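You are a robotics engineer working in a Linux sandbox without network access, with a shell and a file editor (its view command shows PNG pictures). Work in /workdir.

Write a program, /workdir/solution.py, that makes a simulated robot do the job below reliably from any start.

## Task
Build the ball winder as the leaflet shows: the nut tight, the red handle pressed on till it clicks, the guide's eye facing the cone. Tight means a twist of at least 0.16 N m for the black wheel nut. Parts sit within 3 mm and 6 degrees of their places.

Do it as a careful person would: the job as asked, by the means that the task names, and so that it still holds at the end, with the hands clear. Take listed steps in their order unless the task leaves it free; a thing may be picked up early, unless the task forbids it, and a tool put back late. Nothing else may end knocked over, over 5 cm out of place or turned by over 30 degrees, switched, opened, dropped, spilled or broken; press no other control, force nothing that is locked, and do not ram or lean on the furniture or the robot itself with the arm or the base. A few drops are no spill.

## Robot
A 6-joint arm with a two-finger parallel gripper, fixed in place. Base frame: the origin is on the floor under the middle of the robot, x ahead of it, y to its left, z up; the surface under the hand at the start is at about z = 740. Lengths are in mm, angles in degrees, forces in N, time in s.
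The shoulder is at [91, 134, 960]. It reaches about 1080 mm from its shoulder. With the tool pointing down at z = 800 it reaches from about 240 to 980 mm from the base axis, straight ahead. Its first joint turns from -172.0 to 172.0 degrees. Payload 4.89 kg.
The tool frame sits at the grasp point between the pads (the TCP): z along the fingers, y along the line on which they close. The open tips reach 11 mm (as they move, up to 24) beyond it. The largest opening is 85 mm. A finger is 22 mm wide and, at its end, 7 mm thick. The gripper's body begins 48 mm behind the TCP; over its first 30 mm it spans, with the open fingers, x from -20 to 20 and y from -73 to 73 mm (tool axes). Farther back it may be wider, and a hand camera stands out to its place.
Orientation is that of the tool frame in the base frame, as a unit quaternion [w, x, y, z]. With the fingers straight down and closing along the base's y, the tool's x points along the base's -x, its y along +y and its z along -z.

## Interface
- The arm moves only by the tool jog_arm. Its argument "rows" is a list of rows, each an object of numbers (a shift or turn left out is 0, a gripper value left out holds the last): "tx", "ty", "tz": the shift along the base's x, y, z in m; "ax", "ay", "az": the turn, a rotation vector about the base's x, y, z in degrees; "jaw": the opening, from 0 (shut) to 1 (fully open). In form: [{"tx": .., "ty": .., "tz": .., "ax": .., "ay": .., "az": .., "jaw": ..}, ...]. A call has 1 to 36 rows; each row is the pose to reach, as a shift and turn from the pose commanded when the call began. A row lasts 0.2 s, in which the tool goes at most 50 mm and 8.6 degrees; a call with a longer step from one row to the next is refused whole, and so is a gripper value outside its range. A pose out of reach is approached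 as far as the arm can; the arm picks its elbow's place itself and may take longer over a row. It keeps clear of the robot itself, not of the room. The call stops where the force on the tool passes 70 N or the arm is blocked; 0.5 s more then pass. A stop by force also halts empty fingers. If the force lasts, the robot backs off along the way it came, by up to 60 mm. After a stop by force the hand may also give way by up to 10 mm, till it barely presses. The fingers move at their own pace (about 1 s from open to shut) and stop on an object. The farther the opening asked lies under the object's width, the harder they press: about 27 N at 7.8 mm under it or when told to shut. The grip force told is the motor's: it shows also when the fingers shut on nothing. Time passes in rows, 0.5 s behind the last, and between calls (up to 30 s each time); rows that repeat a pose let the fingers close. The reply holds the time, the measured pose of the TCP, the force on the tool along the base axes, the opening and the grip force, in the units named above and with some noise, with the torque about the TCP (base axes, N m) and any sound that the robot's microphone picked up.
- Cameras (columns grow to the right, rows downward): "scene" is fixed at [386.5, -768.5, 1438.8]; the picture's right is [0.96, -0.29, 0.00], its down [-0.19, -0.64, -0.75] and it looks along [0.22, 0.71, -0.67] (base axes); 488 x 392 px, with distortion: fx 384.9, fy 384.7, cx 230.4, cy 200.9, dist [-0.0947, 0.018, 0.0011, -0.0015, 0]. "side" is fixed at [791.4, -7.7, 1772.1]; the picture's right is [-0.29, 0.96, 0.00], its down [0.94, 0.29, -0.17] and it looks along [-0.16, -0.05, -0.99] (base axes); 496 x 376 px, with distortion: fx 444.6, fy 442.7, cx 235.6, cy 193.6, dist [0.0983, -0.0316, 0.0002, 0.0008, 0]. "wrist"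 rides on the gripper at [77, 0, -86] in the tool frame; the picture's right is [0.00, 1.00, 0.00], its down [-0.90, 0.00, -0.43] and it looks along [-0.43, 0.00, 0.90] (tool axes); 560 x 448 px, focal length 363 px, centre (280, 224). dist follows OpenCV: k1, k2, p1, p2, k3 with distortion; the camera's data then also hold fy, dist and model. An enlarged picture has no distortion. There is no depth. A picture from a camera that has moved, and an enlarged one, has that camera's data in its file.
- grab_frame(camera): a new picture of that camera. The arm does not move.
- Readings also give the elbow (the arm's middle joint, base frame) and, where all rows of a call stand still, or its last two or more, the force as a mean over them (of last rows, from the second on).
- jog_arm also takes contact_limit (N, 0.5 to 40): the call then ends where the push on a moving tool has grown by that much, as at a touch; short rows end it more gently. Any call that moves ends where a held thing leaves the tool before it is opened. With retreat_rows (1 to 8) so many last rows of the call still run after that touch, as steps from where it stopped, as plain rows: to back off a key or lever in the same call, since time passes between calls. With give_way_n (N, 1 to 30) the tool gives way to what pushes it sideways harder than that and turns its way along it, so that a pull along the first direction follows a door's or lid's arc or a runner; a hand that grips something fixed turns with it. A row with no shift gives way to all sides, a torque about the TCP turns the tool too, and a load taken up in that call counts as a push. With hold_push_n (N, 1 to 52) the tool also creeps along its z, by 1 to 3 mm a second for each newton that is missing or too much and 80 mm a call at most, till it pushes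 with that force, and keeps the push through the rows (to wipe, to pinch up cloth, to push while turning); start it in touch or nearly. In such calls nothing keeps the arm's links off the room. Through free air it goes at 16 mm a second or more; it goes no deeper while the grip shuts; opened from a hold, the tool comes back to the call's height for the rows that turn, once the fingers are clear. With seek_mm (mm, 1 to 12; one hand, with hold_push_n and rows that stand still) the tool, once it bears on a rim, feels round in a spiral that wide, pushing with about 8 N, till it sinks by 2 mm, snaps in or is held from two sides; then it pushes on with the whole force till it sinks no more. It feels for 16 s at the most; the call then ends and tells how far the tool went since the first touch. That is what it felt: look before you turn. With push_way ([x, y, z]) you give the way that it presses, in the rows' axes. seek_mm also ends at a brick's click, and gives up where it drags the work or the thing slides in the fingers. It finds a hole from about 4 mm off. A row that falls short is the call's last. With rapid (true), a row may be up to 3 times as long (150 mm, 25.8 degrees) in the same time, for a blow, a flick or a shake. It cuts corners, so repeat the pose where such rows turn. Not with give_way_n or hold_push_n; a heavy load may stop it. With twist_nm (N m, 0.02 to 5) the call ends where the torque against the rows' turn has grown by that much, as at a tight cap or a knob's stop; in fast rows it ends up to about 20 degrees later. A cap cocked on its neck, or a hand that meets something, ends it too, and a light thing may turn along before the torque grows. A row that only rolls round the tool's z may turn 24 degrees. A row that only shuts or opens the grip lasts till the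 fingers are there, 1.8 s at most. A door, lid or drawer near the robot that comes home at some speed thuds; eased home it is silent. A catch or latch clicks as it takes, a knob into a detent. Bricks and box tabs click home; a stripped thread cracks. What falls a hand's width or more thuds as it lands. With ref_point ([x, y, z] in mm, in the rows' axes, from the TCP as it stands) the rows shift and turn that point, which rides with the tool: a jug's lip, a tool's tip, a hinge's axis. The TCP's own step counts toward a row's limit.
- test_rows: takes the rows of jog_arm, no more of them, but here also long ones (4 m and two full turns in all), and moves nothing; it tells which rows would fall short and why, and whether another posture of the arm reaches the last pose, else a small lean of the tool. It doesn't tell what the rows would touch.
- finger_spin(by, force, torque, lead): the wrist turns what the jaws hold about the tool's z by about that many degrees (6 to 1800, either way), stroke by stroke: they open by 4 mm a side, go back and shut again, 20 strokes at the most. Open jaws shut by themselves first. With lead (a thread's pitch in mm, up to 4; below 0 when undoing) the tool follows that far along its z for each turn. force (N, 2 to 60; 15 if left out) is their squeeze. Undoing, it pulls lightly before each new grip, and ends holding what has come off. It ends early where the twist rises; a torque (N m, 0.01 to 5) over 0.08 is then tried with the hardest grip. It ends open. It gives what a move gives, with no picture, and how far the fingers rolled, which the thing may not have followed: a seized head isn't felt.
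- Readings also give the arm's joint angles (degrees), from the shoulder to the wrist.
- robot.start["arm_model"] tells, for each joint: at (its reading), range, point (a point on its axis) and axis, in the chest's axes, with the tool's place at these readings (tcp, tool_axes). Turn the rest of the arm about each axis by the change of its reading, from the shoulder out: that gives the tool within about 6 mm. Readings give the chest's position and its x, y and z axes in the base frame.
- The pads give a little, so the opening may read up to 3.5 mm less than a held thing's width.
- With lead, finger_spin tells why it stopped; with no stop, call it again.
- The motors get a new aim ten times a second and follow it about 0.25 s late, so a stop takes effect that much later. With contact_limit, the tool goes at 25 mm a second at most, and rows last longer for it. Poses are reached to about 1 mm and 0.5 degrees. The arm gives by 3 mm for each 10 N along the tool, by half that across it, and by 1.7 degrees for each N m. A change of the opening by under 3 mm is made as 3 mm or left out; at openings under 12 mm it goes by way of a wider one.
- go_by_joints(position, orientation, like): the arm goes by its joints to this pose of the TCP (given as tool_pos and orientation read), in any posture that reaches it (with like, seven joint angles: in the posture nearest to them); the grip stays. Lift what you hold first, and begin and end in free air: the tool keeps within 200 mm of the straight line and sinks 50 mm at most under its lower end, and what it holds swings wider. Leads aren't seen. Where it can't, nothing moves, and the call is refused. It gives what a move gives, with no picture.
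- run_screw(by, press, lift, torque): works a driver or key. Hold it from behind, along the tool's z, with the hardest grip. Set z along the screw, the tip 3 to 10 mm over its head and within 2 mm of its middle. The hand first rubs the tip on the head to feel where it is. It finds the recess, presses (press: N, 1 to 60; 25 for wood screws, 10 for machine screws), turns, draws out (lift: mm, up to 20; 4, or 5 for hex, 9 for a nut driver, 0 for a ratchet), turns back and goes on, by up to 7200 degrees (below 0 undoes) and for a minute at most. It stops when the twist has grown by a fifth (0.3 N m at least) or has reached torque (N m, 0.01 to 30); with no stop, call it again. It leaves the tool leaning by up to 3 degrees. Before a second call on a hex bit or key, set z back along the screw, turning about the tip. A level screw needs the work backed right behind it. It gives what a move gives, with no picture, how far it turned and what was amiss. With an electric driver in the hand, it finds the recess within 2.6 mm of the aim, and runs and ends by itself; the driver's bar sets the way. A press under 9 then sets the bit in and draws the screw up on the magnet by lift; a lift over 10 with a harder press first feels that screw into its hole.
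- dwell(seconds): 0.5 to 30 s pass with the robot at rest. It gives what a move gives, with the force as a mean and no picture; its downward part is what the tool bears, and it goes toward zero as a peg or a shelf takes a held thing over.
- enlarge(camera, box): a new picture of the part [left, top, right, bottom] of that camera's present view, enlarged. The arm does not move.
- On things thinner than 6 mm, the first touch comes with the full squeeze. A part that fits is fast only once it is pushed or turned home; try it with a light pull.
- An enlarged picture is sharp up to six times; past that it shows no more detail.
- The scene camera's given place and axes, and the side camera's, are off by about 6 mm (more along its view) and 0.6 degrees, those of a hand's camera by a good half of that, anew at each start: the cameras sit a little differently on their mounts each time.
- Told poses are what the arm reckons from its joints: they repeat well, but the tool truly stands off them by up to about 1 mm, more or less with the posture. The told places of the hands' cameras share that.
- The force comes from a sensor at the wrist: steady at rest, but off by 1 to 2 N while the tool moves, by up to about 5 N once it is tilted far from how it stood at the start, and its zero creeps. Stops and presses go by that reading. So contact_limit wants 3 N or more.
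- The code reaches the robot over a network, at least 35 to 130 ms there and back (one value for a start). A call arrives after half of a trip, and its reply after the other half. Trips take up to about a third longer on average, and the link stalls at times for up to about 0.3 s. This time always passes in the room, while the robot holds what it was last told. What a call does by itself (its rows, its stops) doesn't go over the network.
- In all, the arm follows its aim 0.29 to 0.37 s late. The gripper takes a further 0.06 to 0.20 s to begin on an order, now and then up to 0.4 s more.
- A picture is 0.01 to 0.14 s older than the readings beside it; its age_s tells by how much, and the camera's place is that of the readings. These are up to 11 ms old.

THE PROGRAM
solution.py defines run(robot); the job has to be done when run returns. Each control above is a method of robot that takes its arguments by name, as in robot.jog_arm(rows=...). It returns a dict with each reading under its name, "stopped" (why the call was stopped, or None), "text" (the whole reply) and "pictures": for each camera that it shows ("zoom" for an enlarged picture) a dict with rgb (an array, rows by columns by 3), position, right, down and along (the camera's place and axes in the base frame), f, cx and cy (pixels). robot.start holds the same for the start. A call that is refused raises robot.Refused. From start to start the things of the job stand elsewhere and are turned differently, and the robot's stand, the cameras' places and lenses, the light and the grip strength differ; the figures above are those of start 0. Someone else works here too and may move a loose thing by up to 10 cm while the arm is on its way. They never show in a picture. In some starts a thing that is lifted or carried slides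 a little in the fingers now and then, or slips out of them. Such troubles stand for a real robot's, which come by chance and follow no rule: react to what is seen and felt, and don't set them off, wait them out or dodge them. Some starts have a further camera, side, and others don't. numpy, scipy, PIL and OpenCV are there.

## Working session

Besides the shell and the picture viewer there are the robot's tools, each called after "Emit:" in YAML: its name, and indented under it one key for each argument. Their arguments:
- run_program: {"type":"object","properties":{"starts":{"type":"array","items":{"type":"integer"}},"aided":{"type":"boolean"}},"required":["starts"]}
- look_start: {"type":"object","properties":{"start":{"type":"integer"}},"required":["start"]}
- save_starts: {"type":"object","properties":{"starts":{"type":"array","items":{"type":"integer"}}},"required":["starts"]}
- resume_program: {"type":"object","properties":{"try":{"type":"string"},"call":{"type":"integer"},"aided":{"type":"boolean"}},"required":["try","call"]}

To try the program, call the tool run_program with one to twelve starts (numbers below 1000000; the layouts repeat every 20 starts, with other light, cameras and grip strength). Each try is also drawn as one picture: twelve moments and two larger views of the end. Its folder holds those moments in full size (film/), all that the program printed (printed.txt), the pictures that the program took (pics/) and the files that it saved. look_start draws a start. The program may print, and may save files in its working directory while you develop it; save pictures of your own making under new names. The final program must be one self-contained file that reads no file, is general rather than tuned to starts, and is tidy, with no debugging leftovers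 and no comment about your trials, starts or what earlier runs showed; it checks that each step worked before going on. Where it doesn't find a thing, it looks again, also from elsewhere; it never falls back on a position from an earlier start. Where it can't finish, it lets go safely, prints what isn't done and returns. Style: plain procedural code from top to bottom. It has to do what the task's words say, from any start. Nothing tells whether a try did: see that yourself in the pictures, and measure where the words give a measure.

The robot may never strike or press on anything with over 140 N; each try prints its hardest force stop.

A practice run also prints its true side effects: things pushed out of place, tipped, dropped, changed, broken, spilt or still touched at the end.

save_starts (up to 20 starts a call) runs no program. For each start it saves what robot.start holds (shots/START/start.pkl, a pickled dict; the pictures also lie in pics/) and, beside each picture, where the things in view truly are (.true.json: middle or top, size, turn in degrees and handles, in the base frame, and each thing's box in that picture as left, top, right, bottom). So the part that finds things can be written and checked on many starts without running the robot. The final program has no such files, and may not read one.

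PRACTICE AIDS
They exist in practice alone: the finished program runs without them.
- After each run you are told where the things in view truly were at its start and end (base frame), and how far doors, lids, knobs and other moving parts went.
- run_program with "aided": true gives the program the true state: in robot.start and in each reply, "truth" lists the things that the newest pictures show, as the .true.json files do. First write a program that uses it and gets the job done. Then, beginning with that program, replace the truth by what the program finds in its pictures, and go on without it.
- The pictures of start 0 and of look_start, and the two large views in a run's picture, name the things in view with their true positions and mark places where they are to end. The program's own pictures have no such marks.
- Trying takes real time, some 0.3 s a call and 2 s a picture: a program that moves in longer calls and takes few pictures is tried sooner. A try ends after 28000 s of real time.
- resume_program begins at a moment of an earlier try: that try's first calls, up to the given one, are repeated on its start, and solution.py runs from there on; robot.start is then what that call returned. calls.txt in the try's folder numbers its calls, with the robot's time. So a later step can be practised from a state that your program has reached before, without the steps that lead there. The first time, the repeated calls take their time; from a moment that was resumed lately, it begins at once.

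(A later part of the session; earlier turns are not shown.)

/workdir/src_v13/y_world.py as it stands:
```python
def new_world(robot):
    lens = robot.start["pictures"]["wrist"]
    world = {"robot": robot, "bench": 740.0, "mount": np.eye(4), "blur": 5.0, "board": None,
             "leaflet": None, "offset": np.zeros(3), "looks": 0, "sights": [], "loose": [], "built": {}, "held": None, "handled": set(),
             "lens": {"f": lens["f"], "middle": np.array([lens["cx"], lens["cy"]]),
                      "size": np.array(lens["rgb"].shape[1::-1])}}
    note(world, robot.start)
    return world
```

```bash
cd /workdir; cat src/d_arm.py src/e_see.py src/f_find.py
```

```text
# ---------------------------------------------------------------- the arm and its hand

DOWN = np.diag([-1.0, 1.0, -1.0, 1.0])
CAMERA = shift(77, 0, -86.9) @ turn(-25.5 * Y) @ turn(90 * Z)
SHOULDER = np.array([60.0, 0.0, 960.0])
UPPER_ARM, FOREARM = 425.0, 392.0
ROLL_LIMIT = 168.0
OPEN = 85.0


class Trouble(Exception):
    """A step went wrong and has to be begun again."""


def tip_reach(width):
    """How far the finger tips stand past the TCP."""
    return float(np.interp(width, [0, 18, 28, 36, 45, 60, 85], [23.8, 24.0, 23.5, 22.8, 21.6, 18.9, 11.2]))


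def beads(start, end, radius):
    count = 2 + int(np.linalg.norm(np.subtract(end, start)) / radius / 1.1)
    return np.column_stack([np.linspace(start, end, count), np.full(count, radius)])


@functools.lru_cache(maxsize=64)
def hand_beads(width):
    """The hand as spheres (x, y, z, radius) in the tool's frame."""
    half, tip = width / 2, tip_reach(width)
    finger = [beads((-9, half + y, tip - 2), (9, half + y, tip - 2), 2.0) for y in (2, 5)]
    for side in (1, -1):
        finger += [beads((7.5 * side, half + 3.5, tip - 5), (7.5 * side, half + 3.5, tip - 38), 3.6),
                   beads((4.5 * side, half + 7, tip - 12), (4.5 * side, half + 7, tip - 38), 7.0),
                   beads((6 * side, half + 9, tip - 47), (6 * side, half + 20, tip - 53), 12.5),
                   beads((6 * side, half + 20, tip - 53), (6 * side, 52, -72 - 0.3 * width), 13.5)]
    finger = np.vstack(finger)
    body = [beads((0, -22, -68), (0, 22, -68), 21), beads((0, 0, -108), (0, 0, -180), 41),
            beads((35, 0, -130), (85, 0, -105), 10), beads((86, 0, -103), (86, 0, -105), 25),
            beads((-42, 0, -98), (-42, 0, -122), 24)]
    return np.vstack([finger, finger * [1, -1, 1, 1]] + body)


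def finger_shape(width):
    """What the fingers hide from the hand's camera."""
    half, tip = width / 2, tip_reach(width)
    pad = np.vstack([oblong(-11, 11, half, half + 7, tip), oblong(-11, 11, half, half + 13.5, tip - 7),
                     oblong(-11, 11, half, half + 13.5, tip - 38)])
    links = np.vstack([oblong(-15, 15, half - 1, half + 15, tip - 36), oblong(-20, 20, half - 2, half + 34, tip - 48),
                       oblong(-20, 20, 5, 70, -75)])
    return shape([piece * [1, side, 1] for piece in (pad, links) for side in (1, -1)])


def wrist_axes(position, axis):
    """The wrist's centre, the direction of the arm's level joints, and the wrist's link, for a TCP and tool axis."""
    wrist = position - 242 * axis
    span = max(np.hypot(*(wrist - SHOULDER)[:2]), 135.0)
    swing = np.radians(bearing(wrist - SHOULDER)) - np.arcsin(134 / span)
    side = np.array([-np.sin(swing), np.cos(swing), 0.0])
    link = np.cross(axis, side)
    return wrist, side, link / max(np.linalg.norm(link), 1e-6)


def wrist_roll(tool):
    """The last joint's angle at this pose."""
    link = wrist_axes(tool[:3, 3], tool[:3, 2])[2]
    return float(np.degrees(np.arctan2(link @ tool[:3, 1], -link @ tool[:3, 0])))


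def rolled_tool(position, axis, roll):
    link = wrist_axes(position, axis)[2]
    tool = shift(*position)
    tool[:3, :3] = np.column_stack([-link, np.cross(link, axis), axis])
    return tool @ turn(roll * Z)


def arm_beads(tool):
    """The wrist and forearm as spheres in the base frame; None where the pose is out of easy reach."""
    axis = tool[:3, 2]
    wrist, side, link = wrist_axes(tool[:3, 3], axis)
    end = wrist - 100 * link - 127 * side
    line = end - SHOULDER - 7 * side
    stretch = np.linalg.norm(line)
    if not 230 < stretch < 808 or abs(axis @ side) > 0.88 or abs(wrist_roll(tool)) > ROLL_LIMIT:
        return None
    part = (stretch ** 2 + UPPER_ARM ** 2 - FOREARM ** 2) / (2 * stretch)
    elbow = end - line + (part * line + np.sqrt(UPPER_ARM ** 2 - part ** 2) * np.cross(line, side)) / stretch
    return np.vstack([beads(wrist + 50 * axis, wrist - 20 * axis, 46), beads(wrist, wrist - 120 * link, 46),
                      beads(wrist - 100 * link, end - 20 * side, 50), beads(end, elbow, 46)])


def room_left(spheres, things):
    """Least gap between spheres (base frame) and things given as (shape, pose)."""
    least = 200.0
    for thing, pose in things:
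        local = carry(inverse(pose), spheres[:, :3])
        near = np.linalg.norm(local - thing["middle"], axis=1) - thing["radius"] - spheres[:, 3] < least
        if near.any():
            least = min(least, (distances(thing, local[near]) - spheres[near, 3]).min())
    return least


def placed(frame, spheres):
    return np.column_stack([carry(frame, spheres[:, :3]), spheres[:, 3]])


def clearance(world, tool, width, things, load=None):
    """Least gap of hand, arm and load to the things, and to the bench; both negative if out of reach."""
    arm = arm_beads(tool)
    if arm is None:
        return -100.0, -100.0
    hand = hand_beads(round(width))
    spheres = np.vstack([arm, placed(tool, hand if load is None else np.vstack([hand, load]))])
    return room_left(spheres, things), (spheres[:, 2] - spheres[:, 3]).min() - world["bench"]


def filling(thing):
    """Spheres that fill a thing."""
    low, high = thing["points"].min(0), thing["points"].max(0)
    grid = np.stack(np.meshgrid(*[np.linspace(a + 4, b - 4, 2 + int((b - a) / 11)) for a, b in zip(low, high)]), -1)
    grid = grid.reshape(-1, 3)
    grid = grid[distances(thing, grid) < 1]
    return np.column_stack([grid, np.full(len(grid), 5.0)])


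def obstacles(world, but=None):
    things = [(SHAPES[thing["kind"]], thing["pose"]) for thing in world["loose"] if thing is not but]
    things += [(SHAPES[thing["kind"]], thing["pose"]) for thing in world["built"].values() if thing is not but]
    if world["leaflet"] is None:
        return [(UNSEEN, shift(z=world["bench"] + 280))]
    return things + [(BOARD, world["board"]), (LEAFLET_ROOM, world["leaflet"])]


# ---------------------------------------------------------------- moving


def note(world, reply, aim=None):
    """Take the readings of a reply; aim is the pose that was commanded, if the call ran to its end."""
    w, x, y, z = reply["orientation"]
    tool = shift(*reply["tool_pos"] + world["offset"])
    tool[:3, :3] = Rotation.from_quat([x, y, z, w]).as_matrix()
    if aim is None or reply["stopped"] or np.linalg.norm((tool - aim)[:3, 3]) > 1.5:
        aim = tool
    else:
        position = 0.8 * aim[:3, 3] + 0.2 * tool[:3, 3]
        aim = turn(0.5 * turn_between(aim, tool)) @ aim
        aim[:3, 3] = position
    world.update(tool=tool, aim=aim, width=reply["width"], reply=reply)
    world["heard"] += str(reply.get("heard", ""))
    held = world["held"]
    if held and (world["width"] < PARTS[held["kind"]]["width"] - 6 or "left the tool" in str(reply["stopped"])):
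        world.update(held=None, lost=np.append(tool[:2, 3], world["bench"]))
        trace("SLIP", held["kind"], tool @ held["grip"], said(reply))
        raise Trouble(f"the {held['kind']} has slipped out of the fingers")
    return reply


def row(origin, pose):
    values = [*(pose - origin)[:3, 3] / 1000, *turn_between(origin, pose)]
    return dict(zip(("tx", "ty", "tz", "ax", "ay", "az"), map(float, values)))


def follow(world, poses, **options):
    """Run through poses, one for each row, in as many calls as that takes."""
    while True:
        rows = []
        for pose in poses[:36]:
            if rows and np.linalg.norm(turn_between(world["aim"], pose)) > 160:
                break
            rows.append(row(world["aim"], pose))
        reply = note(world, world["robot"].jog_arm(rows=rows, **options), poses[len(rows) - 1])
        poses = poses[len(rows):]
        if reply["stopped"] or not poses:
            return reply


def straight(start, goal, pace=30.0, eased=True):
    """Poses on the straight way between two poses, at most pace mm apart."""
    way, spin = (goal - start)[:3, 3], turn_between(start, goal)
    count = max(np.linalg.norm(way) / pace, np.linalg.norm(spin) / 7.0, 0.01)
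    poses = []
    for share in shares(count, eased):
        pose = turn(share * spin) @ start
        pose[:3, 3] = start[:3, 3] + share * way
        poses.append(pose)
    return poses


def shares(count, eased=True):
    """Fractions of a way of count full steps, with a soft start and end."""
    steps = np.ones(int(np.ceil(count)))
    if eased:
        steps = np.concatenate([[0.4], steps, [0.55, 0.2]])
    return np.cumsum(steps) / steps.sum()


def swing(start, goal, pace):
    """Poses between two poses, with the last joint turning the way that stays inside its range."""
    way, roll = (goal - start)[:3, 3], wrist_roll(start)
    rolling = wrist_roll(goal) - roll
    tipping = np.cross(start[:3, 2], goal[:3, 2])
    tipping *= angle_between(start[:3, 2], goal[:3, 2]) / max(np.linalg.norm(tipping), 1e-9)
    count = max(np.linalg.norm(way) / pace, abs(rolling) / 7.5, 0.01)
    while True:
        poses = [rolled_tool(start[:3, 3] + share * way, carry(turn(share * tipping), start[:3, 2]),
                             roll + share * rolling) for share in shares(count)]
        if max(np.linalg.norm(turn_between(a, b)) for a, b in zip([start] + poses, poses)) < 7.9:
            return poses
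        count = count * 1.15 + 0.5


def slide(world, goal, pace=25.0):
    """Straight move through free air."""
    if follow(world, straight(world["aim"], goal, pace))["stopped"]:
        raise Trouble("the move was stopped: " + world["reply"]["stopped"])


def feel(world, goal, limit, pace=3.0, **options):
    """Straight move that ends at a touch; tells whether it touched."""
    poses = straight(world["aim"], goal, pace, eased=False)
    return bool(follow(world, poses, contact_limit=limit, **options)["stopped"])


def lifted(pose, height):
    """The pose raised to this height, or as far toward it as the arm reaches."""
    raised = (shift(z=rise) @ pose for rise in np.arange(height - pose[2, 3], 0, -10.0))
    return next((higher for higher in raised if arm_beads(higher) is not None), pose)


def route(world, goal):
    """Rows' poses up, across and down to the goal, at the least height that is clear; None if there is none."""
    start, held = world["aim"], world["held"]
    things = obstacles(world)
    load = None if held is None else placed(held["grip"], filling(SHAPES[held["kind"]]))
    ends = [min(clearance(world, pose, world["width"], things, load)) for pose in (start, goal)]
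    wanted = min(18.0, max(ends[0], 6.0) - 1, ends[1] - 1)
    lowest = min(start[2, 3], goal[2, 3])
    if held is None and np.linalg.norm((goal - start)[:2, 3]) > 30:
        lowest = max(lowest, world["bench"] + 150)
    for height in np.arange(lowest, world["bench"] + 520, 20.0):
        first, last = lifted(start, height), lifted(goal, height)
        across = swing(first, last, 45.0 if held is None else 35.0)
        if all(min(clearance(world, pose, world["width"], things, load)) >= wanted for pose in across):
            rise = straight(start, first) if first[2, 3] > start[2, 3] + 0.1 else []
            return rise + across + (straight(last, goal) if last[2, 3] > goal[2, 3] + 0.1 else [])
    return None


def travel(world, goal):
    poses = route(world, goal)
    if poses is None:
        middle = (world["aim"][:3, 3] + goal[:3, 3]) / 2 - SHOULDER
        position = SHOULDER + [*(middle[:2] * 560 / np.hypot(*middle[:2])), world["bench"] + 330 - SHOULDER[2]]
        poses = route(world, rolled_tool(position, -Z, (wrist_roll(world["aim"]) + wrist_roll(goal)) / 2))
        if poses is not None and not follow(world, poses)["stopped"]:
            poses = route(world, goal)
    if poses is None:
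        raise Trouble("no clear way for the hand")
    if follow(world, poses)["stopped"]:
        raise Trouble("the move was stopped: " + world["reply"]["stopped"])


def set_jaw(world, width):
    aim = world["aim"]
    note(world, world["robot"].jog_arm(rows=[{"jaw": float(np.clip(width / OPEN, 0, 1))}]), aim)


# ---------------------------------------------------------------- looking


def make_view(world, picture, on_hand):
    rgb, f = picture["rgb"], picture["f"]
    middle = np.array([picture["cx"], picture["cy"]]) - 0.5
    if "dist" in picture:
        lens = np.array([[f, 0, middle[0]], [0, picture.get("fy", f), middle[1]], [0, 0, 1]])
        plain = np.array([[f, 0, middle[0]], [0, f, middle[1]], [0, 0, 1]])
        rgb = cv2.undistort(rgb, lens, np.asarray(picture["dist"], float), None, plain)
    told = shift(*picture["position"])
    told[:3, :3] = Rotation.from_matrix(np.column_stack([picture[k] for k in ("right", "down", "along")])).as_matrix()
    view = {"rgb": rgb, "f": f, "middle": middle, "size": np.array(rgb.shape[1::-1]), "told": told, "eye": told,
            "lab": cv2.cvtColor(rgb.astype(np.float32) / 255, cv2.COLOR_RGB2Lab) * np.float32([1, 1.5, 1.5]),
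            "slopes": {}, "covers": []}
    if on_hand:
        view["eye"] = told @ world["mount"]
        view["covers"] = [(finger_shape(world["width"]), inverse(CAMERA @ world["mount"]), world["blur"])]
        # The camera's told places are the frame of work; the arm's readings are brought into line with them.
        tool = told @ inverse(CAMERA)
        world["looks"] += 1
        change = (tool - world["tool"])[:3, 3] * max(1 / world["looks"], 0.15)
        world.update(tool=tool, aim=shift(*change) @ world["aim"], offset=world["offset"] + change)
    return view


def picture(world, camera="wrist"):
    return make_view(world, world["robot"].grab_frame(camera=camera)["pictures"][camera], camera == "wrist")


def close_up(world, points, margin):
    """An enlarged picture from the hand that holds these points (base frame) and a margin (mm) round them."""
    lens = world["lens"]
    ahead = carry(inverse(world["tool"] @ CAMERA @ world["mount"]), points)
    place = pixels(lens, ahead)
    half = np.ptp(place, axis=0) / 2 + margin * lens["f"] / max(ahead[:, 2].min(), 50.0)
    half = max((half / lens["size"]).max(), 0.1) * lens["size"]
    if half[0] > 0.42 * lens["size"][0]:
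        return picture(world)
    centre = np.clip((place.min(0) + place.max(0)) / 2, half, lens["size"] - half)
    box = [float(value) for value in (*(centre - half), *(centre + half))]
    return make_view(world, world["robot"].enlarge(camera="wrist", box=box)["pictures"]["zoom"], True)


def look_from(world, point, distance, slants=(25.5, 12, 0, 38, 50), headings=None):
    """Bring the hand's camera to where it looks at the point, slanted by the first angle that can be reached."""
    things, choices = obstacles(world), []
    for rank, slant in enumerate(slants):
        for heading in np.arange(0, 360, 15.0) if headings is None else headings:
            tool = turn(heading * Z) @ turn((25.5 - slant) * Y) @ DOWN
            tool[:3, 3] = point - carry(tool @ CAMERA, distance * Z)
            effort = 400 * rank + abs(wrist_roll(tool) - wrist_roll(world["aim"]))
            choices.append((effort + 0.3 * abs(wrist_roll(tool)), tool))
    for _, tool in sorted(choices, key=lambda choice: choice[0]):
< truncated lines 320-371 >
...nvexPoly(area, cv2.convexHull(cv2.findNonZero(large.astype(np.uint8))), 1)
    return area


def blobs(view, mask, height, least_area):
    """Middles (base frame, at this height) of the mask's patches of at least that many square mm, largest first."""
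    mask = cv2.morphologyEx(mask.astype(np.uint8), cv2.MORPH_OPEN, np.ones((3, 3)))
    count, _, stats, centres = cv2.connectedComponentsWithStats(mask)
    found = []
    for k in 1 + np.argsort(-stats[1:count, 4]):
        point = on_level(view, centres[k], height)
        if stats[k, 4] * (carry(inverse(view["eye"]), point)[2] / view["f"]) ** 2 > least_area:
            found.append(point)
    return found


def match(view, thing, pose, likely, known, reach):
    """Shift a thing on its level, by up to reach mm, to where it best covers the likely pixels; pose and score."""
    seen = inverse(view["eye"]) @ pose
    centre = carry(seen, thing["middle"])
    if centre[2] < 60:
        return pose, 0.0
    scale = view["f"] / centre[2]
    band, reach = max(2.0, 4 * scale), int(reach * scale) + 2
    flat = pixels(view, carry(seen, thing["points"]))
    corner = np.floor(flat.min(0) - band - 1).astype(int)
    size = np.minimum(np.ceil(flat.max(0) + band + 1).astype(int) - corner, 900)
    inside = silhouette(view, thing, seen, corner, size)
    around = grown(inside, band) - inside
    window = np.float32([[1, 0, reach - corner[0]], [0, 1, reach - corner[1]]])
    likely, known = (cv2.warpAffine(np.float32(image), window, tuple(int(n) for n in size + 2 * reach))
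                     for image in (likely * known, known))
    means = []
    for mask in (np.float32(inside), np.float32(around)):
        weight = cv2.matchTemplate(known, mask, cv2.TM_CCORR)
        means.append(cv2.matchTemplate(likely, mask, cv2.TM_CCORR) / np.maximum(weight, 0.7 * mask.sum() + 1))
    _, score, _, best = cv2.minMaxLoc(means[0] - means[1])
    middle = carry(pose, thing["middle"])
    return shift(*on_level(view, pixels(view, centre) + best - reach, middle[2]) - middle) @ pose, score


def resting(thing, attitude, point, level):
    """Pose of a thing with this attitude, its middle over the point, lying on the level."""
    middle = carry(attitude, thing["middle"])
    return shift(point[0] - middle[0], point[1] - middle[1], level - carry(attitude, thing["points"])[:, 2].min()) @ attitude


def best_match(view, thing, attitudes, point, level, likely, known, reach):
    pose, _ = max((match(view, thing, resting(thing, attitude, point, level), likely, known, reach)
                   for attitude in attitudes), key=lambda result: result[1])
    return match(view, thing, pose, likely, known, 6)


def unhidden(view, things=()):
    """Mask of the pixels that neither the fingers nor the given things take up."""
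    covers = [(thing, pose) for thing, pose, _ in view["covers"]]
    covers += [(thing, inverse(view["eye"]) @ pose) for thing, pose in things]
    mask = np.zeros(view["size"][::-1], np.uint8)
    for k, (thing, pose) in enumerate(covers):
        mask |= grown(silhouette(view, thing, pose), 14 if k < len(view["covers"]) else 2)
    return 1 - mask


def spot_board(world, view):
    """Rough pose of the board in a picture, or None; which end is which stays open."""
    likely, known = colour_maps(view)["teak"] + colour_maps(view)["walnut"], unhidden(view)
    attitudes = [turn(heading * Z) for heading in range(0, 180, 6)]
    results = [best_match(view, BOARD, attitudes, point, world["bench"], likely, known, 60)
               for point in blobs(view, (likely > 0.5) * bench_area(view) * known, world["bench"] + 15, 6000)[:4]]
    pose, score = max(results, key=lambda result: result[1], default=(None, 0.0))
    return pose if score > 0.5 else None


def spot_leaflet(world, view):
    """Pose of the leaflet, which stands facing the board, or None.  Goes by its lower edge and its sides."""
    slope = np.array([132, 0, 265]) / 296.0
    edge = [(y * Y, slope) for y in np.linspace(-200, 200, 21)]
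    edge += [(210 * side * Y + up * slope, -side * Y) for side in (1, -1) for up in np.linspace(10, 130, 7)]
    probes = np.array([[point + sign * gap * inward for point, inward in edge for gap in (4, 12, 30)] for sign in (1, -1)])
    probes[1, :, 2] = np.maximum(probes[1, :, 2], 0)
    known = np.pad(unhidden(view, [(BOARD, world["board"])])[1:-1, 1:-1], 1)
    green = colour_maps(view)["bench"]
    draws = np.random.default_rng(0).uniform(-1, 1, (2500, 3))
    draws[0] = 0
    best, most = None, 0.45
    for side in (0, 180):
        pose = shift(z=world["bench"] - world["board"][2, 3]) @ world["board"] @ turn(side * Z) @ shift(200)
        for spread in ((140, 200, 15), (30, 40, 6), (8, 10, 2)):
            poses = np.array([pose @ shift(x, y) @ turn(a * Z) for x, y, a in draws * spread])
            seen = inverse(view["eye"]) @ poses
            inner, outer = (pixels(view, np.einsum("hij,nj->hni", seen[:, :3, :3], points) + seen[:, None, :3, 3])
                            for points in probes)
            scores = (sample((1 - green) * known, inner) * sample(green * known, outer)).mean(1)
            pose = poses[scores.argmax()]
        if scores.max() > most:
            best, most = pose, scores.max()
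    return best


# ---------------------------------------------------------------- finding the things


def find_board(world):
    """Find the board and the leaflet from above; the fixed cameras tell where to look first."""
    points = [np.array([650 * np.cos(a), 650 * np.sin(a), world["bench"]]) for a in np.radians([0, 40, -40, 80, -80])]
    for camera in ("side", "scene"):
        if camera in world["robot"].start["pictures"]:
            pose = spot_board(world, picture(world, camera))
            if pose is not None:
                points = [pose[:3, 3], pose[:3, 3] + 70 * pose[:3, 0], pose[:3, 3] - 70 * pose[:3, 0]] + points
    for point in points:
        if not look_from(world, point, 520, (12, 0, 25.5)):
            continue
        view = picture(world)
        pose = spot_board(world, view)
        if pose is None:
            continue
        zoom = close_up(world, carry(pose, BOARD["points"]), 15)
        pose = refine(BOARD, zoom, pose, (5, 5, 0, 0, 0, 2))[0]
        pose, quality = max((refine(FITTINGS, zoom, pose @ turn(end * Z), (1, 1, 0, 0, 0, 0.3)) for end in (0, 180)),
                            key=lambda result: result[1])
        if quality > 0.5:
            world["board"] = shift(z=world["bench"] + BOARD_HEIGHT - pose[2, 3]) @ pose
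            world["leaflet"] = spot_leaflet(world, view)
            if world["leaflet"] is not None:
                world["sights"].append(view)
                return
    raise Trouble("the board with its leaflet is not to be seen")


def measure_board(world, distance, headings):
    """Look at the board from several sides; fit its place and the camera's seat on the hand to all such pictures."""
    board, views = world["board"], world["sights"]
    for heading in np.array(headings) + bearing(board[:3, 3] - SHOULDER):
        if any(look_from(world, carry(board, -10 * Y), distance + more, [25.5], heading + np.array([0, 15, -15]))
               for more in (0, 40, 80)):
            views.append(picture(world))

    def placing(x, view):
        return inverse(view["told"] @ nudge(x[:6])) @ board @ shift(*x[6:8]) @ turn(x[8] * Z)

    x, quality = fine_fit(BOARD, views, placing, np.array([4, 4, 4, 0.5, 0.5, 0.5, 5, 5, 1]),
                          lambda view: view["covers"], reaches=(6, 5, 4, 3, 2, 1.5, 1, 0.7, 0.5, 0.5))
    trace("calibration", x, quality, len(views))
    if len(views) < 3 or quality < 0.5:
        raise Trouble("the board can't be measured")
    world.update(board=board @ shift(*x[6:8]) @ turn(x[8] * Z), mount=nudge(x[:6]), blur=world["blur"] * 0.45)


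def in_the_way(world, but=None):
    """Shapes and poses of the known things that may hide another."""
    things = [thing for thing in world["loose"] + list(world["built"].values()) if thing is not but]
    return [(SHAPES[thing["kind"]], thing["pose"]) for thing in things] + [(LEAFLET, world["leaflet"])]


def missing(world):
    kinds = [kind for kind, _, _ in STEPS.values()] + ["offcut"]
    for thing in world["loose"] + list(world["built"].values()) + ([world["held"]] if world["held"] else []):
        kinds.remove(thing["kind"])
    return kinds


def level_at(world, point):
    """Height of what a thing would lie on at this point."""
    x, y, _ = carry(inverse(world["board"]), point)
    if "wheel" in world["built"] and np.hypot(x, y - WHEEL_PIN) < 70:
        return world["built"]["wheel"]["pose"][2, 3] + 13
    return world["board"][2, 3] if abs(x) < 60 and abs(y) < 140 else world["bench"]


def likeness(view, kind):
    return sum(colour_maps(view)[colour] for colour in PARTS[kind]["colours"])


def attitudes(kind, rest, step):
    if PARTS[kind]["round"] and abs(rest[2, 2]) > 0.99:
        return [rest]
    return [turn(heading * Z) @ rest for heading in range(0, 360, step)]


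def turn_wheel(view, pose, others):
    """The wheel's pose, turned so that its crank pin lies on the picture's edges."""
    covers = view["covers"] + [(other, inverse(view["eye"]) @ at, 0.6) for other, at in others]
    scores = []
    for angle in range(0, 360, 2):
        seen = inverse(view["eye"]) @ pose @ turn(angle * Z)
        points, normal = outline(CRANK_PIN, seen, view, covers)
        blur = float(np.clip(round(0.6 * view["f"] / seen[2, 3]), 1, 6))
        power = contrast(view, pixels(view, carry(seen, points)), normal, blur) if len(points) > 12 else np.zeros(1)
        scores.append((power / (power + 20.0)).mean())
    return refine(CRANK_PIN, view, pose @ turn(2 * np.argmax(scores) * Z), (0.2, 0.2, 0, 0, 0, 1.5), pose, others)


def examine(world, kind, point, rests):
    """Pose of a part near this point, from a close picture, and how well it fits."""
    thing, level, others = SHAPES[kind], level_at(world, point), in_the_way(world)
    reach = thing["radius"] + 8
    view = close_up(world, point + block(-reach, reach, -reach, reach, 0, 0), 0)
    likely, known = likeness(view, kind), unhidden(view, others)
    best = (None, 0.0)
    for rest in rests:
        rough = [best_match(view, thing, [attitude], point, level, likely, known, 25)
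                 for attitude in attitudes(kind, rest, 360 if kind == "wheel" else 20)]
        for pose, score in rough:
            if score > max(0.25, 0.8 * max(result[1] for result in rough)):
                pose, quality = refine(thing, view, pose, (2, 2, 0, 0, 0, 0 if len(rough) == 1 else 7), others=others)
                best = max(best, (pose, quality), key=lambda result: result[1])
        if best[1] > 0.75:
            break
    if kind == "wheel" and best[0] is not None:
        pose, quality = turn_wheel(view, best[0], others)
        return pose, min(quality, best[1])
    return best


def take_stock(world):
    """Take a picture; forget the parts that are gone from their places and add those that are newly seen."""
    view = picture(world)
    for thing in list(world["loose"]):
        known = unhidden(view, in_the_way(world, thing))
        inside = silhouette(view, SHAPES[thing["kind"]], inverse(view["eye"]) @ thing["pose"])
        if in_frame(view, thing) and (inside * known).sum() > 0.85 * inside.sum():
            core = cv2.erode(inside, np.ones((3, 3))) * known > 0
            bare = (colour_maps(view)["bench"][core] > 0.6).mean()
            if bare > 0.1:
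                trace("bare", thing["kind"], bare)
            if bare > 0.3:
                forget(world, thing)
    for kind in sorted(missing(world), key=lambda kind: -SHAPES[kind]["radius"]):
        thing, likely = SHAPES[kind], likeness(view, kind)
        known = unhidden(view, in_the_way(world))
        rests = PARTS[kind]["rests"][:None if kind in world["handled"] else 1]
        found = []
        for point in blobs(view, (likely > 0.5) * known * bench_area(view), world["bench"] + thing["middle"][2], 100)[:8]:
            found.append(best_match(view, thing, [a for rest in rests for a in attitudes(kind, rest, 30)], point,
                                    level_at(world, point), likely, known, 0.6 * thing["radius"] + 8))
        for pose, score in sorted(found, key=lambda result: -result[1])[:3]:
            if score > 0.35 and in_frame(view, {"kind": kind, "pose": pose}):
                pose, quality = examine(world, kind, carry(pose, thing["middle"]), rests)
                trace("examined", kind, round(score, 2), round(quality, 2), pose)
                if quality > 0.55:
                    world["loose"].append({"kind": kind, "pose": pose})
                    break
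    return view


def in_frame(view, thing):
    ahead = carry(inverse(view["eye"]) @ thing["pose"], SHAPES[thing["kind"]]["points"])
    place = pixels(view, ahead)
    return bool((ahead[:, 2] > 60).all() and ((place > 0) & (place < view["size"])).all(1).mean() > 0.9)


def forget(world, thing):
    world["loose"] = [other for other in world["loose"] if other is not thing]


def bench_point(world, behind, along):
    """The point on the bench so far behind the board's middle, seen from the robot, and so far along the board."""
    away = np.sign(world["board"][:3, 0] @ (world["board"][:3, 3] - SHOULDER))
    return carry(world["board"], [away * behind, along, -BOARD_HEIGHT])


def survey(world, first):
    """Look at this point from above, then over the bench from one place after the other, till all parts are known."""
    places = [(0, 0), (0, -300), (0, 300), (-220, -300), (-220, 300), (150, -330), (150, 330), (-250, 0), (80, 0),
              (-100, -560), (-100, 560)]
    points = [first] + sorted((bench_point(world, x, y) for x, y in places), key=lambda p: np.linalg.norm(p - first))
    set_jaw(world, OPEN)
    for slants, distance in (((0, 12, 25.5), 520), ((25.5, 12, 38), 400)):
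        for count, point in enumerate(points):
            if look_from(world, point, distance, slants):
                take_stock(world)
                if not missing(world) or missing(world) == ["offcut"] and (count > 6 or slants[0] or world["handled"]):
                    return


def look_again(world, thing):
    """Refit a loose thing from where the hand is; tells whether it is still there."""
    kind, others = thing["kind"], in_the_way(world, thing) + [(FITTINGS, world["board"])]
    view = close_up(world, carry(thing["pose"], SHAPES[kind]["points"]), 7)
    turning = 0 if kind == "wheel" or PARTS[kind]["round"] and abs(thing["pose"][2, 2]) > 0.98 else 3
    pose, quality = refine(SHAPES[kind], view, thing["pose"], (2.5, 2.5, 0, 0, 0, turning), others=others)
    if kind == "wheel":
        pose = refine(CRANK_PIN, view, pose, (0.1, 0.1, 0, 0, 0, 1.5), pose, others)[0]
    trace("look again", kind, (pose - thing["pose"])[:3, 3], pose, quality)
    if quality > 0.55:
        thing["pose"] = pose
    return quality > 0.55
```

```bash
cd /workdir; cat src/g_grip.py
```

```text
# ---------------------------------------------------------------- gripping
# A grip is the tool's pose in a part's frame: spun round the part's axis, then leant over sideways.

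LEANS = (0, -15, 15, -30, 30, -45, 45, -60, 60, -90, 90, -135, 135)


def tilt_of(pose):
    return angle_between(pose[:3, 2], Z)


@functools.lru_cache(maxsize=1024)
def leant_grip(kind, spin, lean, tilts):
    """The grip that bears on most of a part, with the tips clear of what it rests on at these tilts; and on how much."""
    part, points = PARTS[kind], carry(turn(-spin * Z), SHAPES[kind]["points"])
    tool = turn(lean * Y) @ DOWN
    across, along = tool[:3, 0], tool[:3, 2]
    tips = np.stack(np.meshgrid(np.arange(-24, 24.1, 0.5), 0.0, np.arange(-12, 90, 0.5)), -1).reshape(-1, 3)
    for tilt in tilts:
        up = carry(turn(np.copysign(tilt, lean) * Y), Z)
        floor = part["zone"][0] if tilt == 0 else (points @ up).min() + 2.2
        tips = tips[tips @ up - 11 * abs(across @ up) >= floor - 0.01]
    heights = np.arange(0.5, points[:, 2].max())
    zone = (part["zone"][0] < heights) & (heights < part["zone"][1])
    wide = distances(SHAPES[kind], carry(turn(spin * Z), np.outer(heights, Z) + (part["width"] / 2 + 0.8) * Y)) < 0
    axis = np.outer(heights, Z) - tips[:, None]
    aside, deep = np.abs(axis @ across), -axis @ along
    on_pad = np.tanh(np.maximum(np.minimum(11 - aside, np.minimum(deep, 36 - deep)), 0) / 2)
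    borne = on_pad[:, zone].sum(1) - 4 * ((aside < 13.5) & (deep > 0))[:, wide].sum(1) - 0.001 * np.abs(tips[:, 0])
    return shift(*tips[borne.argmax()]) @ tool @ shift(z=-tip_reach(part["width"])), borne.max()


def way_in(kind, grip):
    """How far the tool has to draw back along its axis to be clear of the part."""
    ahead = carry(inverse(grip), SHAPES[kind]["points"])
    return tip_reach(PARTS[kind]["width"]) - ahead[np.abs(ahead[:, 0]) < 25, 2].min() + 14


def hand_room(world, kind, pose, grip, opening, things, rise):
    """Least gap round the hand as it comes to a part or leaves it, and as it lifts or lowers the part."""
    tool, width = pose @ grip, PARTS[kind]["width"]
    if abs(tool[2, 1]) > 0.36 or tool[2, 2] > -0.45:
        return -1.0
    own, back = things + [(SHAPES[kind], pose)], way_in(kind, grip)
    gap, low = clearance(world, tool, opening, own)
    if min(gap, low) < 0.8:
        return -1.0
    gaps = [gap] + [clearance(world, tool @ shift(z=-share * back), opening, own)[0] for share in (0.25, 0.6, 1)]
    gaps += [clearance(world, shift(*share * rise) @ tool, width, things)[0] for share in (0, 0.5, 1)]
    return min(gaps)


def plan_grip(world, thing, seat, rise, leans=LEANS):
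    """The most upright grip that can take the thing up and lower it onto the seat; None if there is none."""
    kind, things = thing["kind"], obstacles(world, thing)
    part = PARTS[kind]
    spins = range(0, 360, 90 if kind == "guide" else 15)
    tilts = [tilt_of(pose) for pose in (thing["pose"], seat)]
    rests = tuple(0 if tilt < 45 else round(tilt) for tilt in tilts)
    others = [(SHAPES[other["kind"]], other["pose"]) for other in world["loose"] if other is not thing]
    if min(room_left(placed(shift(*share * rise) @ seat, filling(SHAPES[kind])), others) for share in (0, 0.5, 1)) < 2:
        return None

    def merit(pose, grip, opening, way):
        gap = hand_room(world, kind, pose, grip, opening, things, way)
        return -np.inf if gap < 1.2 else min(gap, 4.0) - abs(wrist_roll(pose @ grip)) / 200

    def cost(lean):
        """Steep grips are best; leant to its own side, the camera sees a part end on."""
        return max(abs(tilt - abs(lean)) for tilt in tilts) / 20 + 0.8 * (15 < lean < 90)

    best = (-np.inf, None)
    for lean in sorted(leans, key=cost):
        if best[0] > 3.5 - cost(lean) or cost(lean) > 3.9:
            break
        leant = [leant_grip(kind, spin % 180 if kind == "guide" else 0, lean, rests) for spin in spins]
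        grips = [turn(spin * Z) @ grip for spin, (grip, _) in zip(spins, leant)]
        ends = [merit(seat, grip, part["width"] + 9, rise) - max(5 - borne, 0) if borne > 1.5 else -np.inf
                for grip, (_, borne) in zip(grips, leant)]
        for opening, penalty in ((part["width"] + 15, 0), (part["width"] + 8, 1)):
            for k, grip in enumerate(grips):
                twins = range(len(grips)) if part["round"] else (k, k - 2) if kind == "guide" else (k,)
                end = max(twins, key=lambda twin: ends[twin])
                if ends[end] > -np.inf and abs((thing["pose"] @ grip)[2, 1]) < 0.14 + 0.2 * (kind == "guide"):
                    value = (merit(thing["pose"], grip, opening, 40 * Z) + ends[end]) / 2 - penalty - cost(lean)
                    if value > best[0]:
                        best = (value, {"grip": grip, "opening": opening, "spin": spins[k] - spins[end], "lean": lean})
    return best[1]


def take_hold(world, thing, plan):
    """Look at a loose part once more from close by, then go in and grip it."""
    kind, grip = thing["kind"], plan["grip"]
    back = way_in(kind, grip)
    trace("PLAN", kind, plan["opening"], plan["spin"], plan["lean"], thing["pose"] @ grip)
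    set_jaw(world, plan["opening"])
    travel(world, thing["pose"] @ grip @ shift(z=-back))
    there = look_again(world, thing)
    forget(world, thing)
    world["lost"] = thing["pose"][:3, 3]
    if not there:
        raise Trouble(f"the {kind} is not where it was")
    tool = thing["pose"] @ grip
    near = tool @ shift(z=8 - back)
    if follow(world, straight(world["aim"], near, 4, False) + straight(near, tool, 4), contact_limit=6)["stopped"]:
        trace("stopped", said(world["reply"]))
        slide(world, tool @ shift(z=-back))
        raise Trouble(f"the fingers met something on the way to the {kind}")
    set_jaw(world, 0)
    world["handled"].add(kind)
    pose = thing["pose"] @ turn(plan["spin"] * Z)
    seat = inverse(world["tool"]) @ pose
    world["held"] = {"kind": kind, "from": pose, "grip": shift(y=-seat[1, 3]) @ seat}
    trace("gripped", kind, world["width"], world["reply"]["gripper_force"], seat)
    if abs(world["width"] - PARTS[kind]["width"]) > 4:
        let_go(world)
        raise Trouble(f"the grip on the {kind} is wrong")


def check_grip(world):
    """Measure how the held part sits in the fingers: as it was gripped, slid down in them, or also tipped."""
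    held = world["held"]
    thing = SHAPES[held["kind"]]
    points = carry(world["tool"] @ held["grip"], thing["points"])
    view = close_up(world, np.vstack([points, points - 15 * Z]), 6)
    pose, axes = world["tool"] @ held["grip"], world["tool"] @ shift(z=15)
    others = in_the_way(world) + [(BOARD, world["board"])]
    still = refine(thing, view, pose, (0.25, 0.3, 0.25, 0.2, 0.2, 0.2), axes, others, rough=False)
    slid = max((refine(thing, view, shift(z=-drop) @ pose, (0.25, 0.25, 2, 0.2, 0.2, 0.2), None, others, rough=False)
                for drop in range(-3, 25, 3)), key=lambda result: result[1])
    tipped = refine(thing, view, slid[0], (4, 0.4, 4, 0.5, 6, 0.5), axes, others)
    for tag, (p, q) in zip(("still", "slid", "tipped"), (still, slid, tipped)):
        trace("in hand", tag, (p - pose)[:3, 3], turn_between(pose, p), q, world["width"])
    pose, quality = max(still, (slid[0], slid[1] - 0.04), (tipped[0], tipped[1] - 0.12), key=lambda result: result[1])
    if quality > 0.45:
        held["grip"] = inverse(world["tool"]) @ pose
    return quality > 0.45


def let_go(world):
    """Open the fingers and draw them back from the part."""
    held, world["held"] = world["held"], None
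    set_jaw(world, max(world["width"], PARTS[held["kind"]]["width"]) + 9)
    slide(world, world["aim"] @ shift(z=-way_in(held["kind"], inverse(held["grip"]))), 12)


def set_down(world, rest):
    """Stand or lay the held part on the bench."""
    held = world["held"]
    travel(world, shift(z=28) @ rest @ inverse(held["grip"]))
    check_grip(world)
    over, end = (shift(z=z) @ rest @ inverse(held["grip"]) for z in (6, -8))
    follow(world, straight(world["aim"], over, 4, False) + straight(over, end, 2, False), contact_limit=5)
    trace("set down", inverse(rest) @ world["tool"] @ held["grip"], said(world["reply"]))
    thing = {"kind": held["kind"], "pose": rest}
    world["lost"] = rest[:3, 3]
    let_go(world)
    if look_again(world, thing):
        world["loose"].append(thing)


def free_places(world):
    """The roomiest points of bare bench between the robot and the board, each with its room."""
    set_jaw(world, OPEN)
    if not look_from(world, bench_point(world, -190, 0), 520, (0, 12, 25.5)):
        return []
    view = take_stock(world)
    bare = cv2.medianBlur(np.uint8(colour_maps(view)["bench"] > 0.3), 5) * unhidden(view)
    room = cv2.distanceTransform(np.pad(bare[1:-1, 1:-1], 1), cv2.DIST_L2, 3) * 520 / view["f"]
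    points = np.array([bench_point(world, x, y) for x in range(-260, -99, 20) for y in range(-340, 341, 20)])
    rooms = sample(room, pixels(view, carry(inverse(view["eye"]), points)))
    places = []
    for k in np.argsort(-rooms):
        if rooms[k] > 45 and all(np.linalg.norm(points[k] - point) > 110 for point, _ in places):
            places.append((points[k], rooms[k]))
    return places[:4]


def make_room(world, thing, seat, rise, leans):
    """Move the part, or else a neighbour of it or of its seat, to a free place, so that the part can be fitted."""
    places = free_places(world)

    def nearness(other):
        return min(np.linalg.norm((other["pose"] - pose)[:2, 3]) for pose in (thing["pose"], seat))

    if not any(other is thing for other in world["loose"]):
        return
    movers = sorted((other for other in world["loose"] if other["kind"] != "offcut"), key=nearness)
    for mover in [other for other in movers if nearness(other) < 200]:
        kind, tilt = mover["kind"], tilt_of(mover["pose"])
        rest = lying(90) if tilt > 125 else PARTS[kind]["rests"][0]
        without = dict(world, loose=[other for other in world["loose"] if other is not mover])
        for point, room in places:
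            for heading in bearing(point - SHOULDER) + np.array([180, 90, -90, 0]):
                moved = {"kind": kind, "pose": resting(SHAPES[kind], turn(heading * Z) @ rest, point, world["bench"])}
                plan = room > SHAPES[kind]["radius"] + 10 and plan_grip(world, mover, moved["pose"], 30 * Z)
                trial = dict(without, loose=without["loose"] + [moved])
                if plan and (mover is not thing or tilt > 125 or plan_grip(trial, moved, seat, rise, leans)):
                    take_hold(world, mover, plan)
                    return set_down(world, moved["pose"])
    raise Trouble(f"there is no way to grip the {thing['kind']}")
```

```bash
cd /workdir; cat src/h_job.py src/y_world.py src/z_run.py; cat dev/devlib.py dev/build.sh dev/last.sh
```

```text
# ---------------------------------------------------------------- the steps


def touch(world, point, reach=8.0):
    """Lower the shut finger tips onto something at this point; its height, or None if they meet nothing."""
    things, choices = obstacles(world), []
    for roll in range(-150, 151, 30):
        tool = rolled_tool(point + (tip_reach(0) + reach) * Z, -Z, roll)
        choices.append((min(clearance(world, tool, 0, things)[0], reach - 1) - 0.005 * abs(roll), tool))
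    gap, tool = max(choices, key=lambda choice: choice[0])
    if gap < 2:
        return None
    set_jaw(world, 0)
    travel(world, tool)
    return world["tool"][2, 3] - tip_reach(0) if feel(world, shift(z=-2 * reach) @ tool, 4, 1.5) else None


def level_board(world):
    """Feel the board's height, which the pictures tell only roughly."""
    for spot in ([0, -100, 0], [0, 75, 0]):
        height = touch(world, carry(world["board"], spot))
        if height is not None:
            rise = height - world["board"][2, 3]
            world["bench"] += rise
            for pose in [world["board"], world["leaflet"]] + [thing["pose"] for thing in world["loose"]]:
                pose[2, 3] += rise
            trace("board height", height)
            return slide(world, shift(z=60) @ world["aim"])


def prepare(world):
    """Find the board and the parts, and measure the board closely."""
    world.update(sights=[], loose=[], blur=5.0)
    find_board(world)
    measure_board(world, 280, (0, 120, -120))
    survey(world, bench_point(world, 0, 0))
    level_board(world)
    set_jaw(world, OPEN)
    measure_board(world, 185, (-140, -50, 40, 130))
    world["ready"] = True


def fetch(world, kind, seat):
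    """Get a part into the hand, gripped so that it can go onto the seat."""
    rise, leans = (PARTS[kind]["entry"] + 26) * seat[:3, 2], (0,) if kind == "nut" else LEANS
    for _ in range(5):
        things = [thing for thing in world["loose"] if thing["kind"] == kind]
        whole = things and not set(missing(world)) - {"offcut"}
        survey(world, (things[0]["pose"][:3, 3] + seat[:3, 3]) / 2 if whole else world["lost"])
        things = [thing for thing in world["loose"] if thing["kind"] == kind]
        if not things:
            raise Trouble(f"no {kind} is to be seen")
        for thing in things:
            plan = plan_grip(world, thing, seat, rise, leans)
            if plan:
                return take_hold(world, thing, plan)
        make_room(world, things[0], seat, rise, leans)
    raise Trouble(f"the {kind} can't be gripped")


def height_over(world, seat):
    return (inverse(seat) @ world["tool"] @ world["held"]["grip"])[2, 3]


def lower_onto(world, seat, home):
    """Bring the held part over its pin or socket and lower it till it is within home mm of its seat."""
    held = world["held"]
    entry = PARTS[held["kind"]]["entry"]
    travel(world, seat @ shift(z=entry + 26) @ inverse(held["grip"]))
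    for _ in range(3):
        if not check_grip(world):
            raise Trouble(f"the {held['kind']} does not sit right in the fingers")
        over, end = (seat @ shift(z=z) @ inverse(held["grip"]) for z in (entry + 5, -4))
        follow(world, straight(world["aim"], over, 4, False) + straight(over, end, 3, False), contact_limit=6)
        trace("down", inverse(seat) @ world["tool"] @ held["grip"], said(world["reply"]))
        if height_over(world, seat) > home:
            check_grip(world)
        if height_over(world, seat) > home:
            note(world, world["robot"].jog_arm(rows=[{}], hold_push_n=10, seek_mm=3, push_way=(-seat[:3, 2]).tolist()))
            trace("seek", inverse(seat) @ world["tool"] @ held["grip"], said(world["reply"]))
        if height_over(world, seat) <= home:
            return
        slide(world, shift(*(entry + 14 - height_over(world, seat)) * seat[:3, 2]) @ world["aim"], 6)
    raise Trouble(f"the {held['kind']} does not go onto its place")


def tighten(world, seat):
    """Run the nut down its thread till the twist rises, then try it with more than the twist asked for."""
    robot, held = world["robot"], world["held"]
    tool, height = world["tool"], height_over(world, seat)
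    for _ in range(8):
        reply = note(world, robot.finger_spin(by=900, force=15, torque=0.24, lead=1.0))
        trace("spin", world["tool"], said(reply))
        height = max(height - abs(reply["fingers rolled"]) / 360, 0.0)
        tool[2, 3] = seat[2, 3] + height + PARTS["nut"]["zone"][0] + tip_reach(PARTS["nut"]["width"])
        follow(world, swing(world["aim"], rolled_tool(tool[:3, 3], -Z, 0), 3.0))
        held["grip"] = inverse(world["tool"]) @ seat @ shift(z=height)
        if "twist" in str(reply["stopped"]):
            set_jaw(world, 0)
            before = world["tool"]
            reply = note(world, robot.jog_arm(rows=[{"az": -0.6 * k} for k in range(1, 31)], twist_nm=0.21))
            trace("twist", turn_between(before, world["tool"]), height, said(reply))
            if "torque" in str(reply["stopped"]):
                return
    let_go(world)
    raise Trouble("the nut does not get tight")


def press_handle(world, seat):
    """Press on the handle with the shut finger tips till it clicks."""
    if touch(world, carry(seat, (HANDLE_LENGTH + 3) * Z)) is None:
        return False
    home = False
    for force in (22, 30, 40):
        if not home:
            feel(world, shift(z=-16) @ world["aim"], force, 1.5)
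            height = world["tool"][2, 3] - tip_reach(0) - seat[2, 3] - HANDLE_LENGTH
            trace("press", force, height, said(world["reply"]))
            home = height < 0.5 or height < 1.5 and "snap" in world["heard"]
    slide(world, shift(z=35) @ world["aim"])
    set_jaw(world, 60)
    return home


def place_of(world, name):
    """Where a part belongs in the finished winder."""
    _, base, place = STEPS[name]
    return (world["board"] if base == "board" else place_of(world, base)) @ place


def pin_of(world, name):
    """Frame of the upright axis that a fitted part can turn round."""
    base = STEPS[name][1]
    return shift(*place_of(world, name if base == "board" else base)[:3, 3])


def misfit(world, name):
    """How far a fitted part stands too high and is turned from its place; None if it isn't seen there."""
    kind, thing = STEPS[name][0], world["built"][name]
    place, pin, others = place_of(world, name), pin_of(world, name), in_the_way(world, thing) + [(BOARD, world["board"])]
    turning = {"spindle": 12, "cone": 4, "handle": 3, "guide": 1}.get(kind, 0)
    middle = carry(place, SHAPES[kind]["middle"])
    for heading in (None, 0, 90, -90):
        if heading is not None or not in_view(world, middle):
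            set_jaw(world, OPEN)
            if not look_from(world, middle, 260, (25.5, 38), bearing(middle - SHOULDER) + (heading or 0) + np.array([0, 20, -20])):
                continue
        view = close_up(world, carry(place, SHAPES[kind]["points"]), 10)
        pose, quality = refine(SHAPES[kind], view, thing["pose"], (0.3, 0.3, 0.3 if kind == "handle" else 3, 0, 0, turning), pin, others)
        if kind == "wheel":
            pose, sure = turn_wheel(view, pose, others)
            quality = min(quality, sure)
        height, angle = (pose - place)[2, 3], turn_between(place, pose)[2]
        trace("misfit", name, height, angle, inverse(place) @ pose, quality)
        if quality > 0.6:
            return height, angle
    return None


def in_view(world, point):
    ahead = carry(inverse(world["tool"] @ CAMERA), point)
    return 90 < ahead[2] < 300 and np.abs(ahead[:2]).max() < 0.4 * ahead[2]


def true_up(world, name, angle):
    """Grip a fitted part again, turn it round its pin by this angle and push it down."""
    thing, pin = world["built"][name], pin_of(world, name)
    plan = plan_grip(world, thing, place_of(world, name), 0 * Z)
    if plan is None:
        raise Trouble(f"the {name} can't be gripped to set it right")
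    take_hold(world, thing, plan)
    tool = world["aim"]
    follow(world, [pin @ turn(share * angle * Z) @ inverse(pin) @ tool for share in shares(abs(angle) / 2 + 1)])
    feel(world, shift(*-14 * place_of(world, name)[:3, 2]) @ world["aim"], 10, 2.0)
    thing["pose"] = place_of(world, name)
    let_go(world)


def secure(world, name):
    """Check that a fitted part sits in its place, and set it right if it doesn't."""
    kind, thing = STEPS[name][0], world["built"][name]
    for _ in range(4):
        found = misfit(world, name)
        if found is None:
            del world["built"][name]
            world["lost"] = thing["pose"][:3, 3]
            raise Trouble(f"the {name} is not on its place")
        height, angle = found
        pin = pin_of(world, name)
        thing["pose"] = pin @ turn(angle * Z) @ inverse(pin) @ place_of(world, name)
        if height < 2.4 and (abs(angle) < 3 or kind == "guide"):
            return
        thing["pose"][2, 3] += max(height, 0)
        true_up(world, name, -angle)
    raise Trouble(f"the {name} does not stay in its place")


def build(world, name):
    """One step of the leaflet: put the part on, make it fast, and check it."""
    kind, base, place = STEPS[name]
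    seat = (world["board"] if base == "board" else world["built"][base]["pose"]) @ place
    if name not in world["built"]:
        fetch(world, kind, seat)
        world["heard"] = ""
        lower_onto(world, seat, {"nut": 7.5, "handle": 4.0}.get(kind, 2.0))
        if kind == "nut":
            tighten(world, seat)
        world["built"][name] = {"kind": kind, "pose": seat}
        let_go(world)
    if kind == "handle" and not press_handle(world, seat):
        if misfit(world, name) is None:
            del world["built"][name]
        raise Trouble("the handle has not clicked")
    secure(world, name)


def new_world(robot):
    """All that the program knows about the robot and the room."""
    lens = robot.start["pictures"]["wrist"]
    world = {
        "robot": robot, "heard": "", "offset": np.zeros(3), "looks": 0, "mount": np.eye(4), "blur": 5.0, "sights": [],
        "lens": {"f": lens["f"], "middle": np.array([lens["cx"], lens["cy"]]), "size": np.array(lens["rgb"].shape[1::-1])},
        "bench": 740.0, "board": None, "leaflet": None, "ready": False,
        "loose": [], "built": {}, "held": None, "handled": set(), "lost": np.array([650.0, 0.0, 740.0]), "done": set(),
    }
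    note(world, robot.start)
    return world


def work(world):
    """Do whatever is still to do, from the state that things are in."""
    if world["held"]:
        set_down(world, world["held"]["from"])
    if not world["ready"]:
        prepare(world)
    for name in STEPS:
        if name not in world["done"] or name not in world["built"]:
            world["done"].discard(name)
            build(world, name)
            world["done"].add(name)
    for name in ("handle", "cone"):
        secure(world, name)


def withdraw(world):
    """Let go of anything still held, where it rests on something, and take the hand well clear."""
    for _ in range(3):
        try:
            if world["held"]:
                feel(world, shift(z=world["bench"] - world["aim"][2, 3]) @ world["aim"], 5, 4.0)
                let_go(world)
            return slide(world, lifted(world["aim"], max(world["bench"] + 300, world["aim"][2, 3])))
        except (Trouble, world["robot"].Refused) as trouble:
            print(f"While withdrawing: {trouble}.")


def run(robot):
    world = new_world(robot)
    finished = False
    for _ in range(14):
        try:
            work(world)
            finished = True
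            break
        except (Trouble, robot.Refused) as trouble:
            print(f"Trying again: {trouble}.")
            trace(said(world["reply"]))
    withdraw(world)
    undone = [name for name in STEPS if name not in world["done"] or name not in world["built"]]
    if finished:
        print("The ball winder is built.")
    else:
        print("Not done: " + (", ".join(undone) or "the last check of the handle and the cone") + ".")
import pickle, time, os
np.set_printoptions(precision=2, suppress=True, linewidth=200)
_LOG = []
_T = open('trace.txt', 'w')
_print = print
def print(*a, **k):
    _print(*a, **k)
    if 'file' not in k: _print('>>', *a, file=_T, flush=True)
_mv = make_view
def make_view(world, picture, on_hand):
    v = _mv(world, picture, on_hand)
    import inspect
    tag = '/'.join(f.function for f in inspect.stack()[1:4] if f.function not in ('picture', 'close_up', '<module>'))
    v['n'] = len(_LOG)
    _LOG.append(dict(picture, tag=tag, on_hand=on_hand, world=pickle.loads(pickle.dumps({k: w for k, w in world.items() if k not in ('robot', 'reply', 'lens', 'sights')})), t=world['reply']['t']))
    return v
def dump():
    pickle.dump(_LOG, open('shots.pkl', 'wb'))
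def brief(T):
    return '[%.2f %.2f %.2f | yaw %.1f tilt %.1f>%.0f]' % (*T[:3, 3], bearing(T[:3, 0]), angle_between(T[:3, 2], Z), bearing(T[:3, 2]))

def trace(*a):
    print('   ', *[brief(x) if isinstance(x, np.ndarray) and x.shape == (4, 4) else (round(float(x), 2) if isinstance(x, (float, np.floating)) else x) for x in a], '#%d' % (len(_LOG) - 1), file=_T, flush=True)

def said(r):
    t = ' | '.join(l for l in r['text'].split('\n') if l.split(':')[0] not in ('t','tool_pos','orientation','joint angles','elbow','chest position','chest axes','gripper_force','moment','width',"joints allow a turn about the tool's z of"))
    return t.split('; the commanded')[0].replace('the force on the tool changed by as much as was asked', 'touch').replace('stopped in ', '').replace('ft_force', 'F')
_run = run
def run(robot):
    try:
        _run(robot)
    finally:
        dump()
#!/bin/bash
cd /workdir; cat src/*.py dev/devlib.py "$@" > solution.py; python3 -c "import ast;ast.parse(open('solution.py').read())"
#!/bin/bash
# last.sh START [grep pattern] [run]
cd /workdir; n=${3:-$(ls runs | tail -1 | cut -d_ -f1)}; for d in runs/${n}_start${1:-*}; do echo "== $d"; f=$d/trace.txt; [ -f $f ] || f=$d/printed.txt; sed -e 's/ | joints allow a turn about the tool.s z of: \[[^]]*\]//' -e 's/; the commanded pose[^#]*/ /' -e 's/ | moment: \[[^]]*\]//' -e 's/the force on the tool changed by as much as was asked/touch/' -e 's/  */ /g' $f | grep -E "${2:-.}" | cut -c1-260; done
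```

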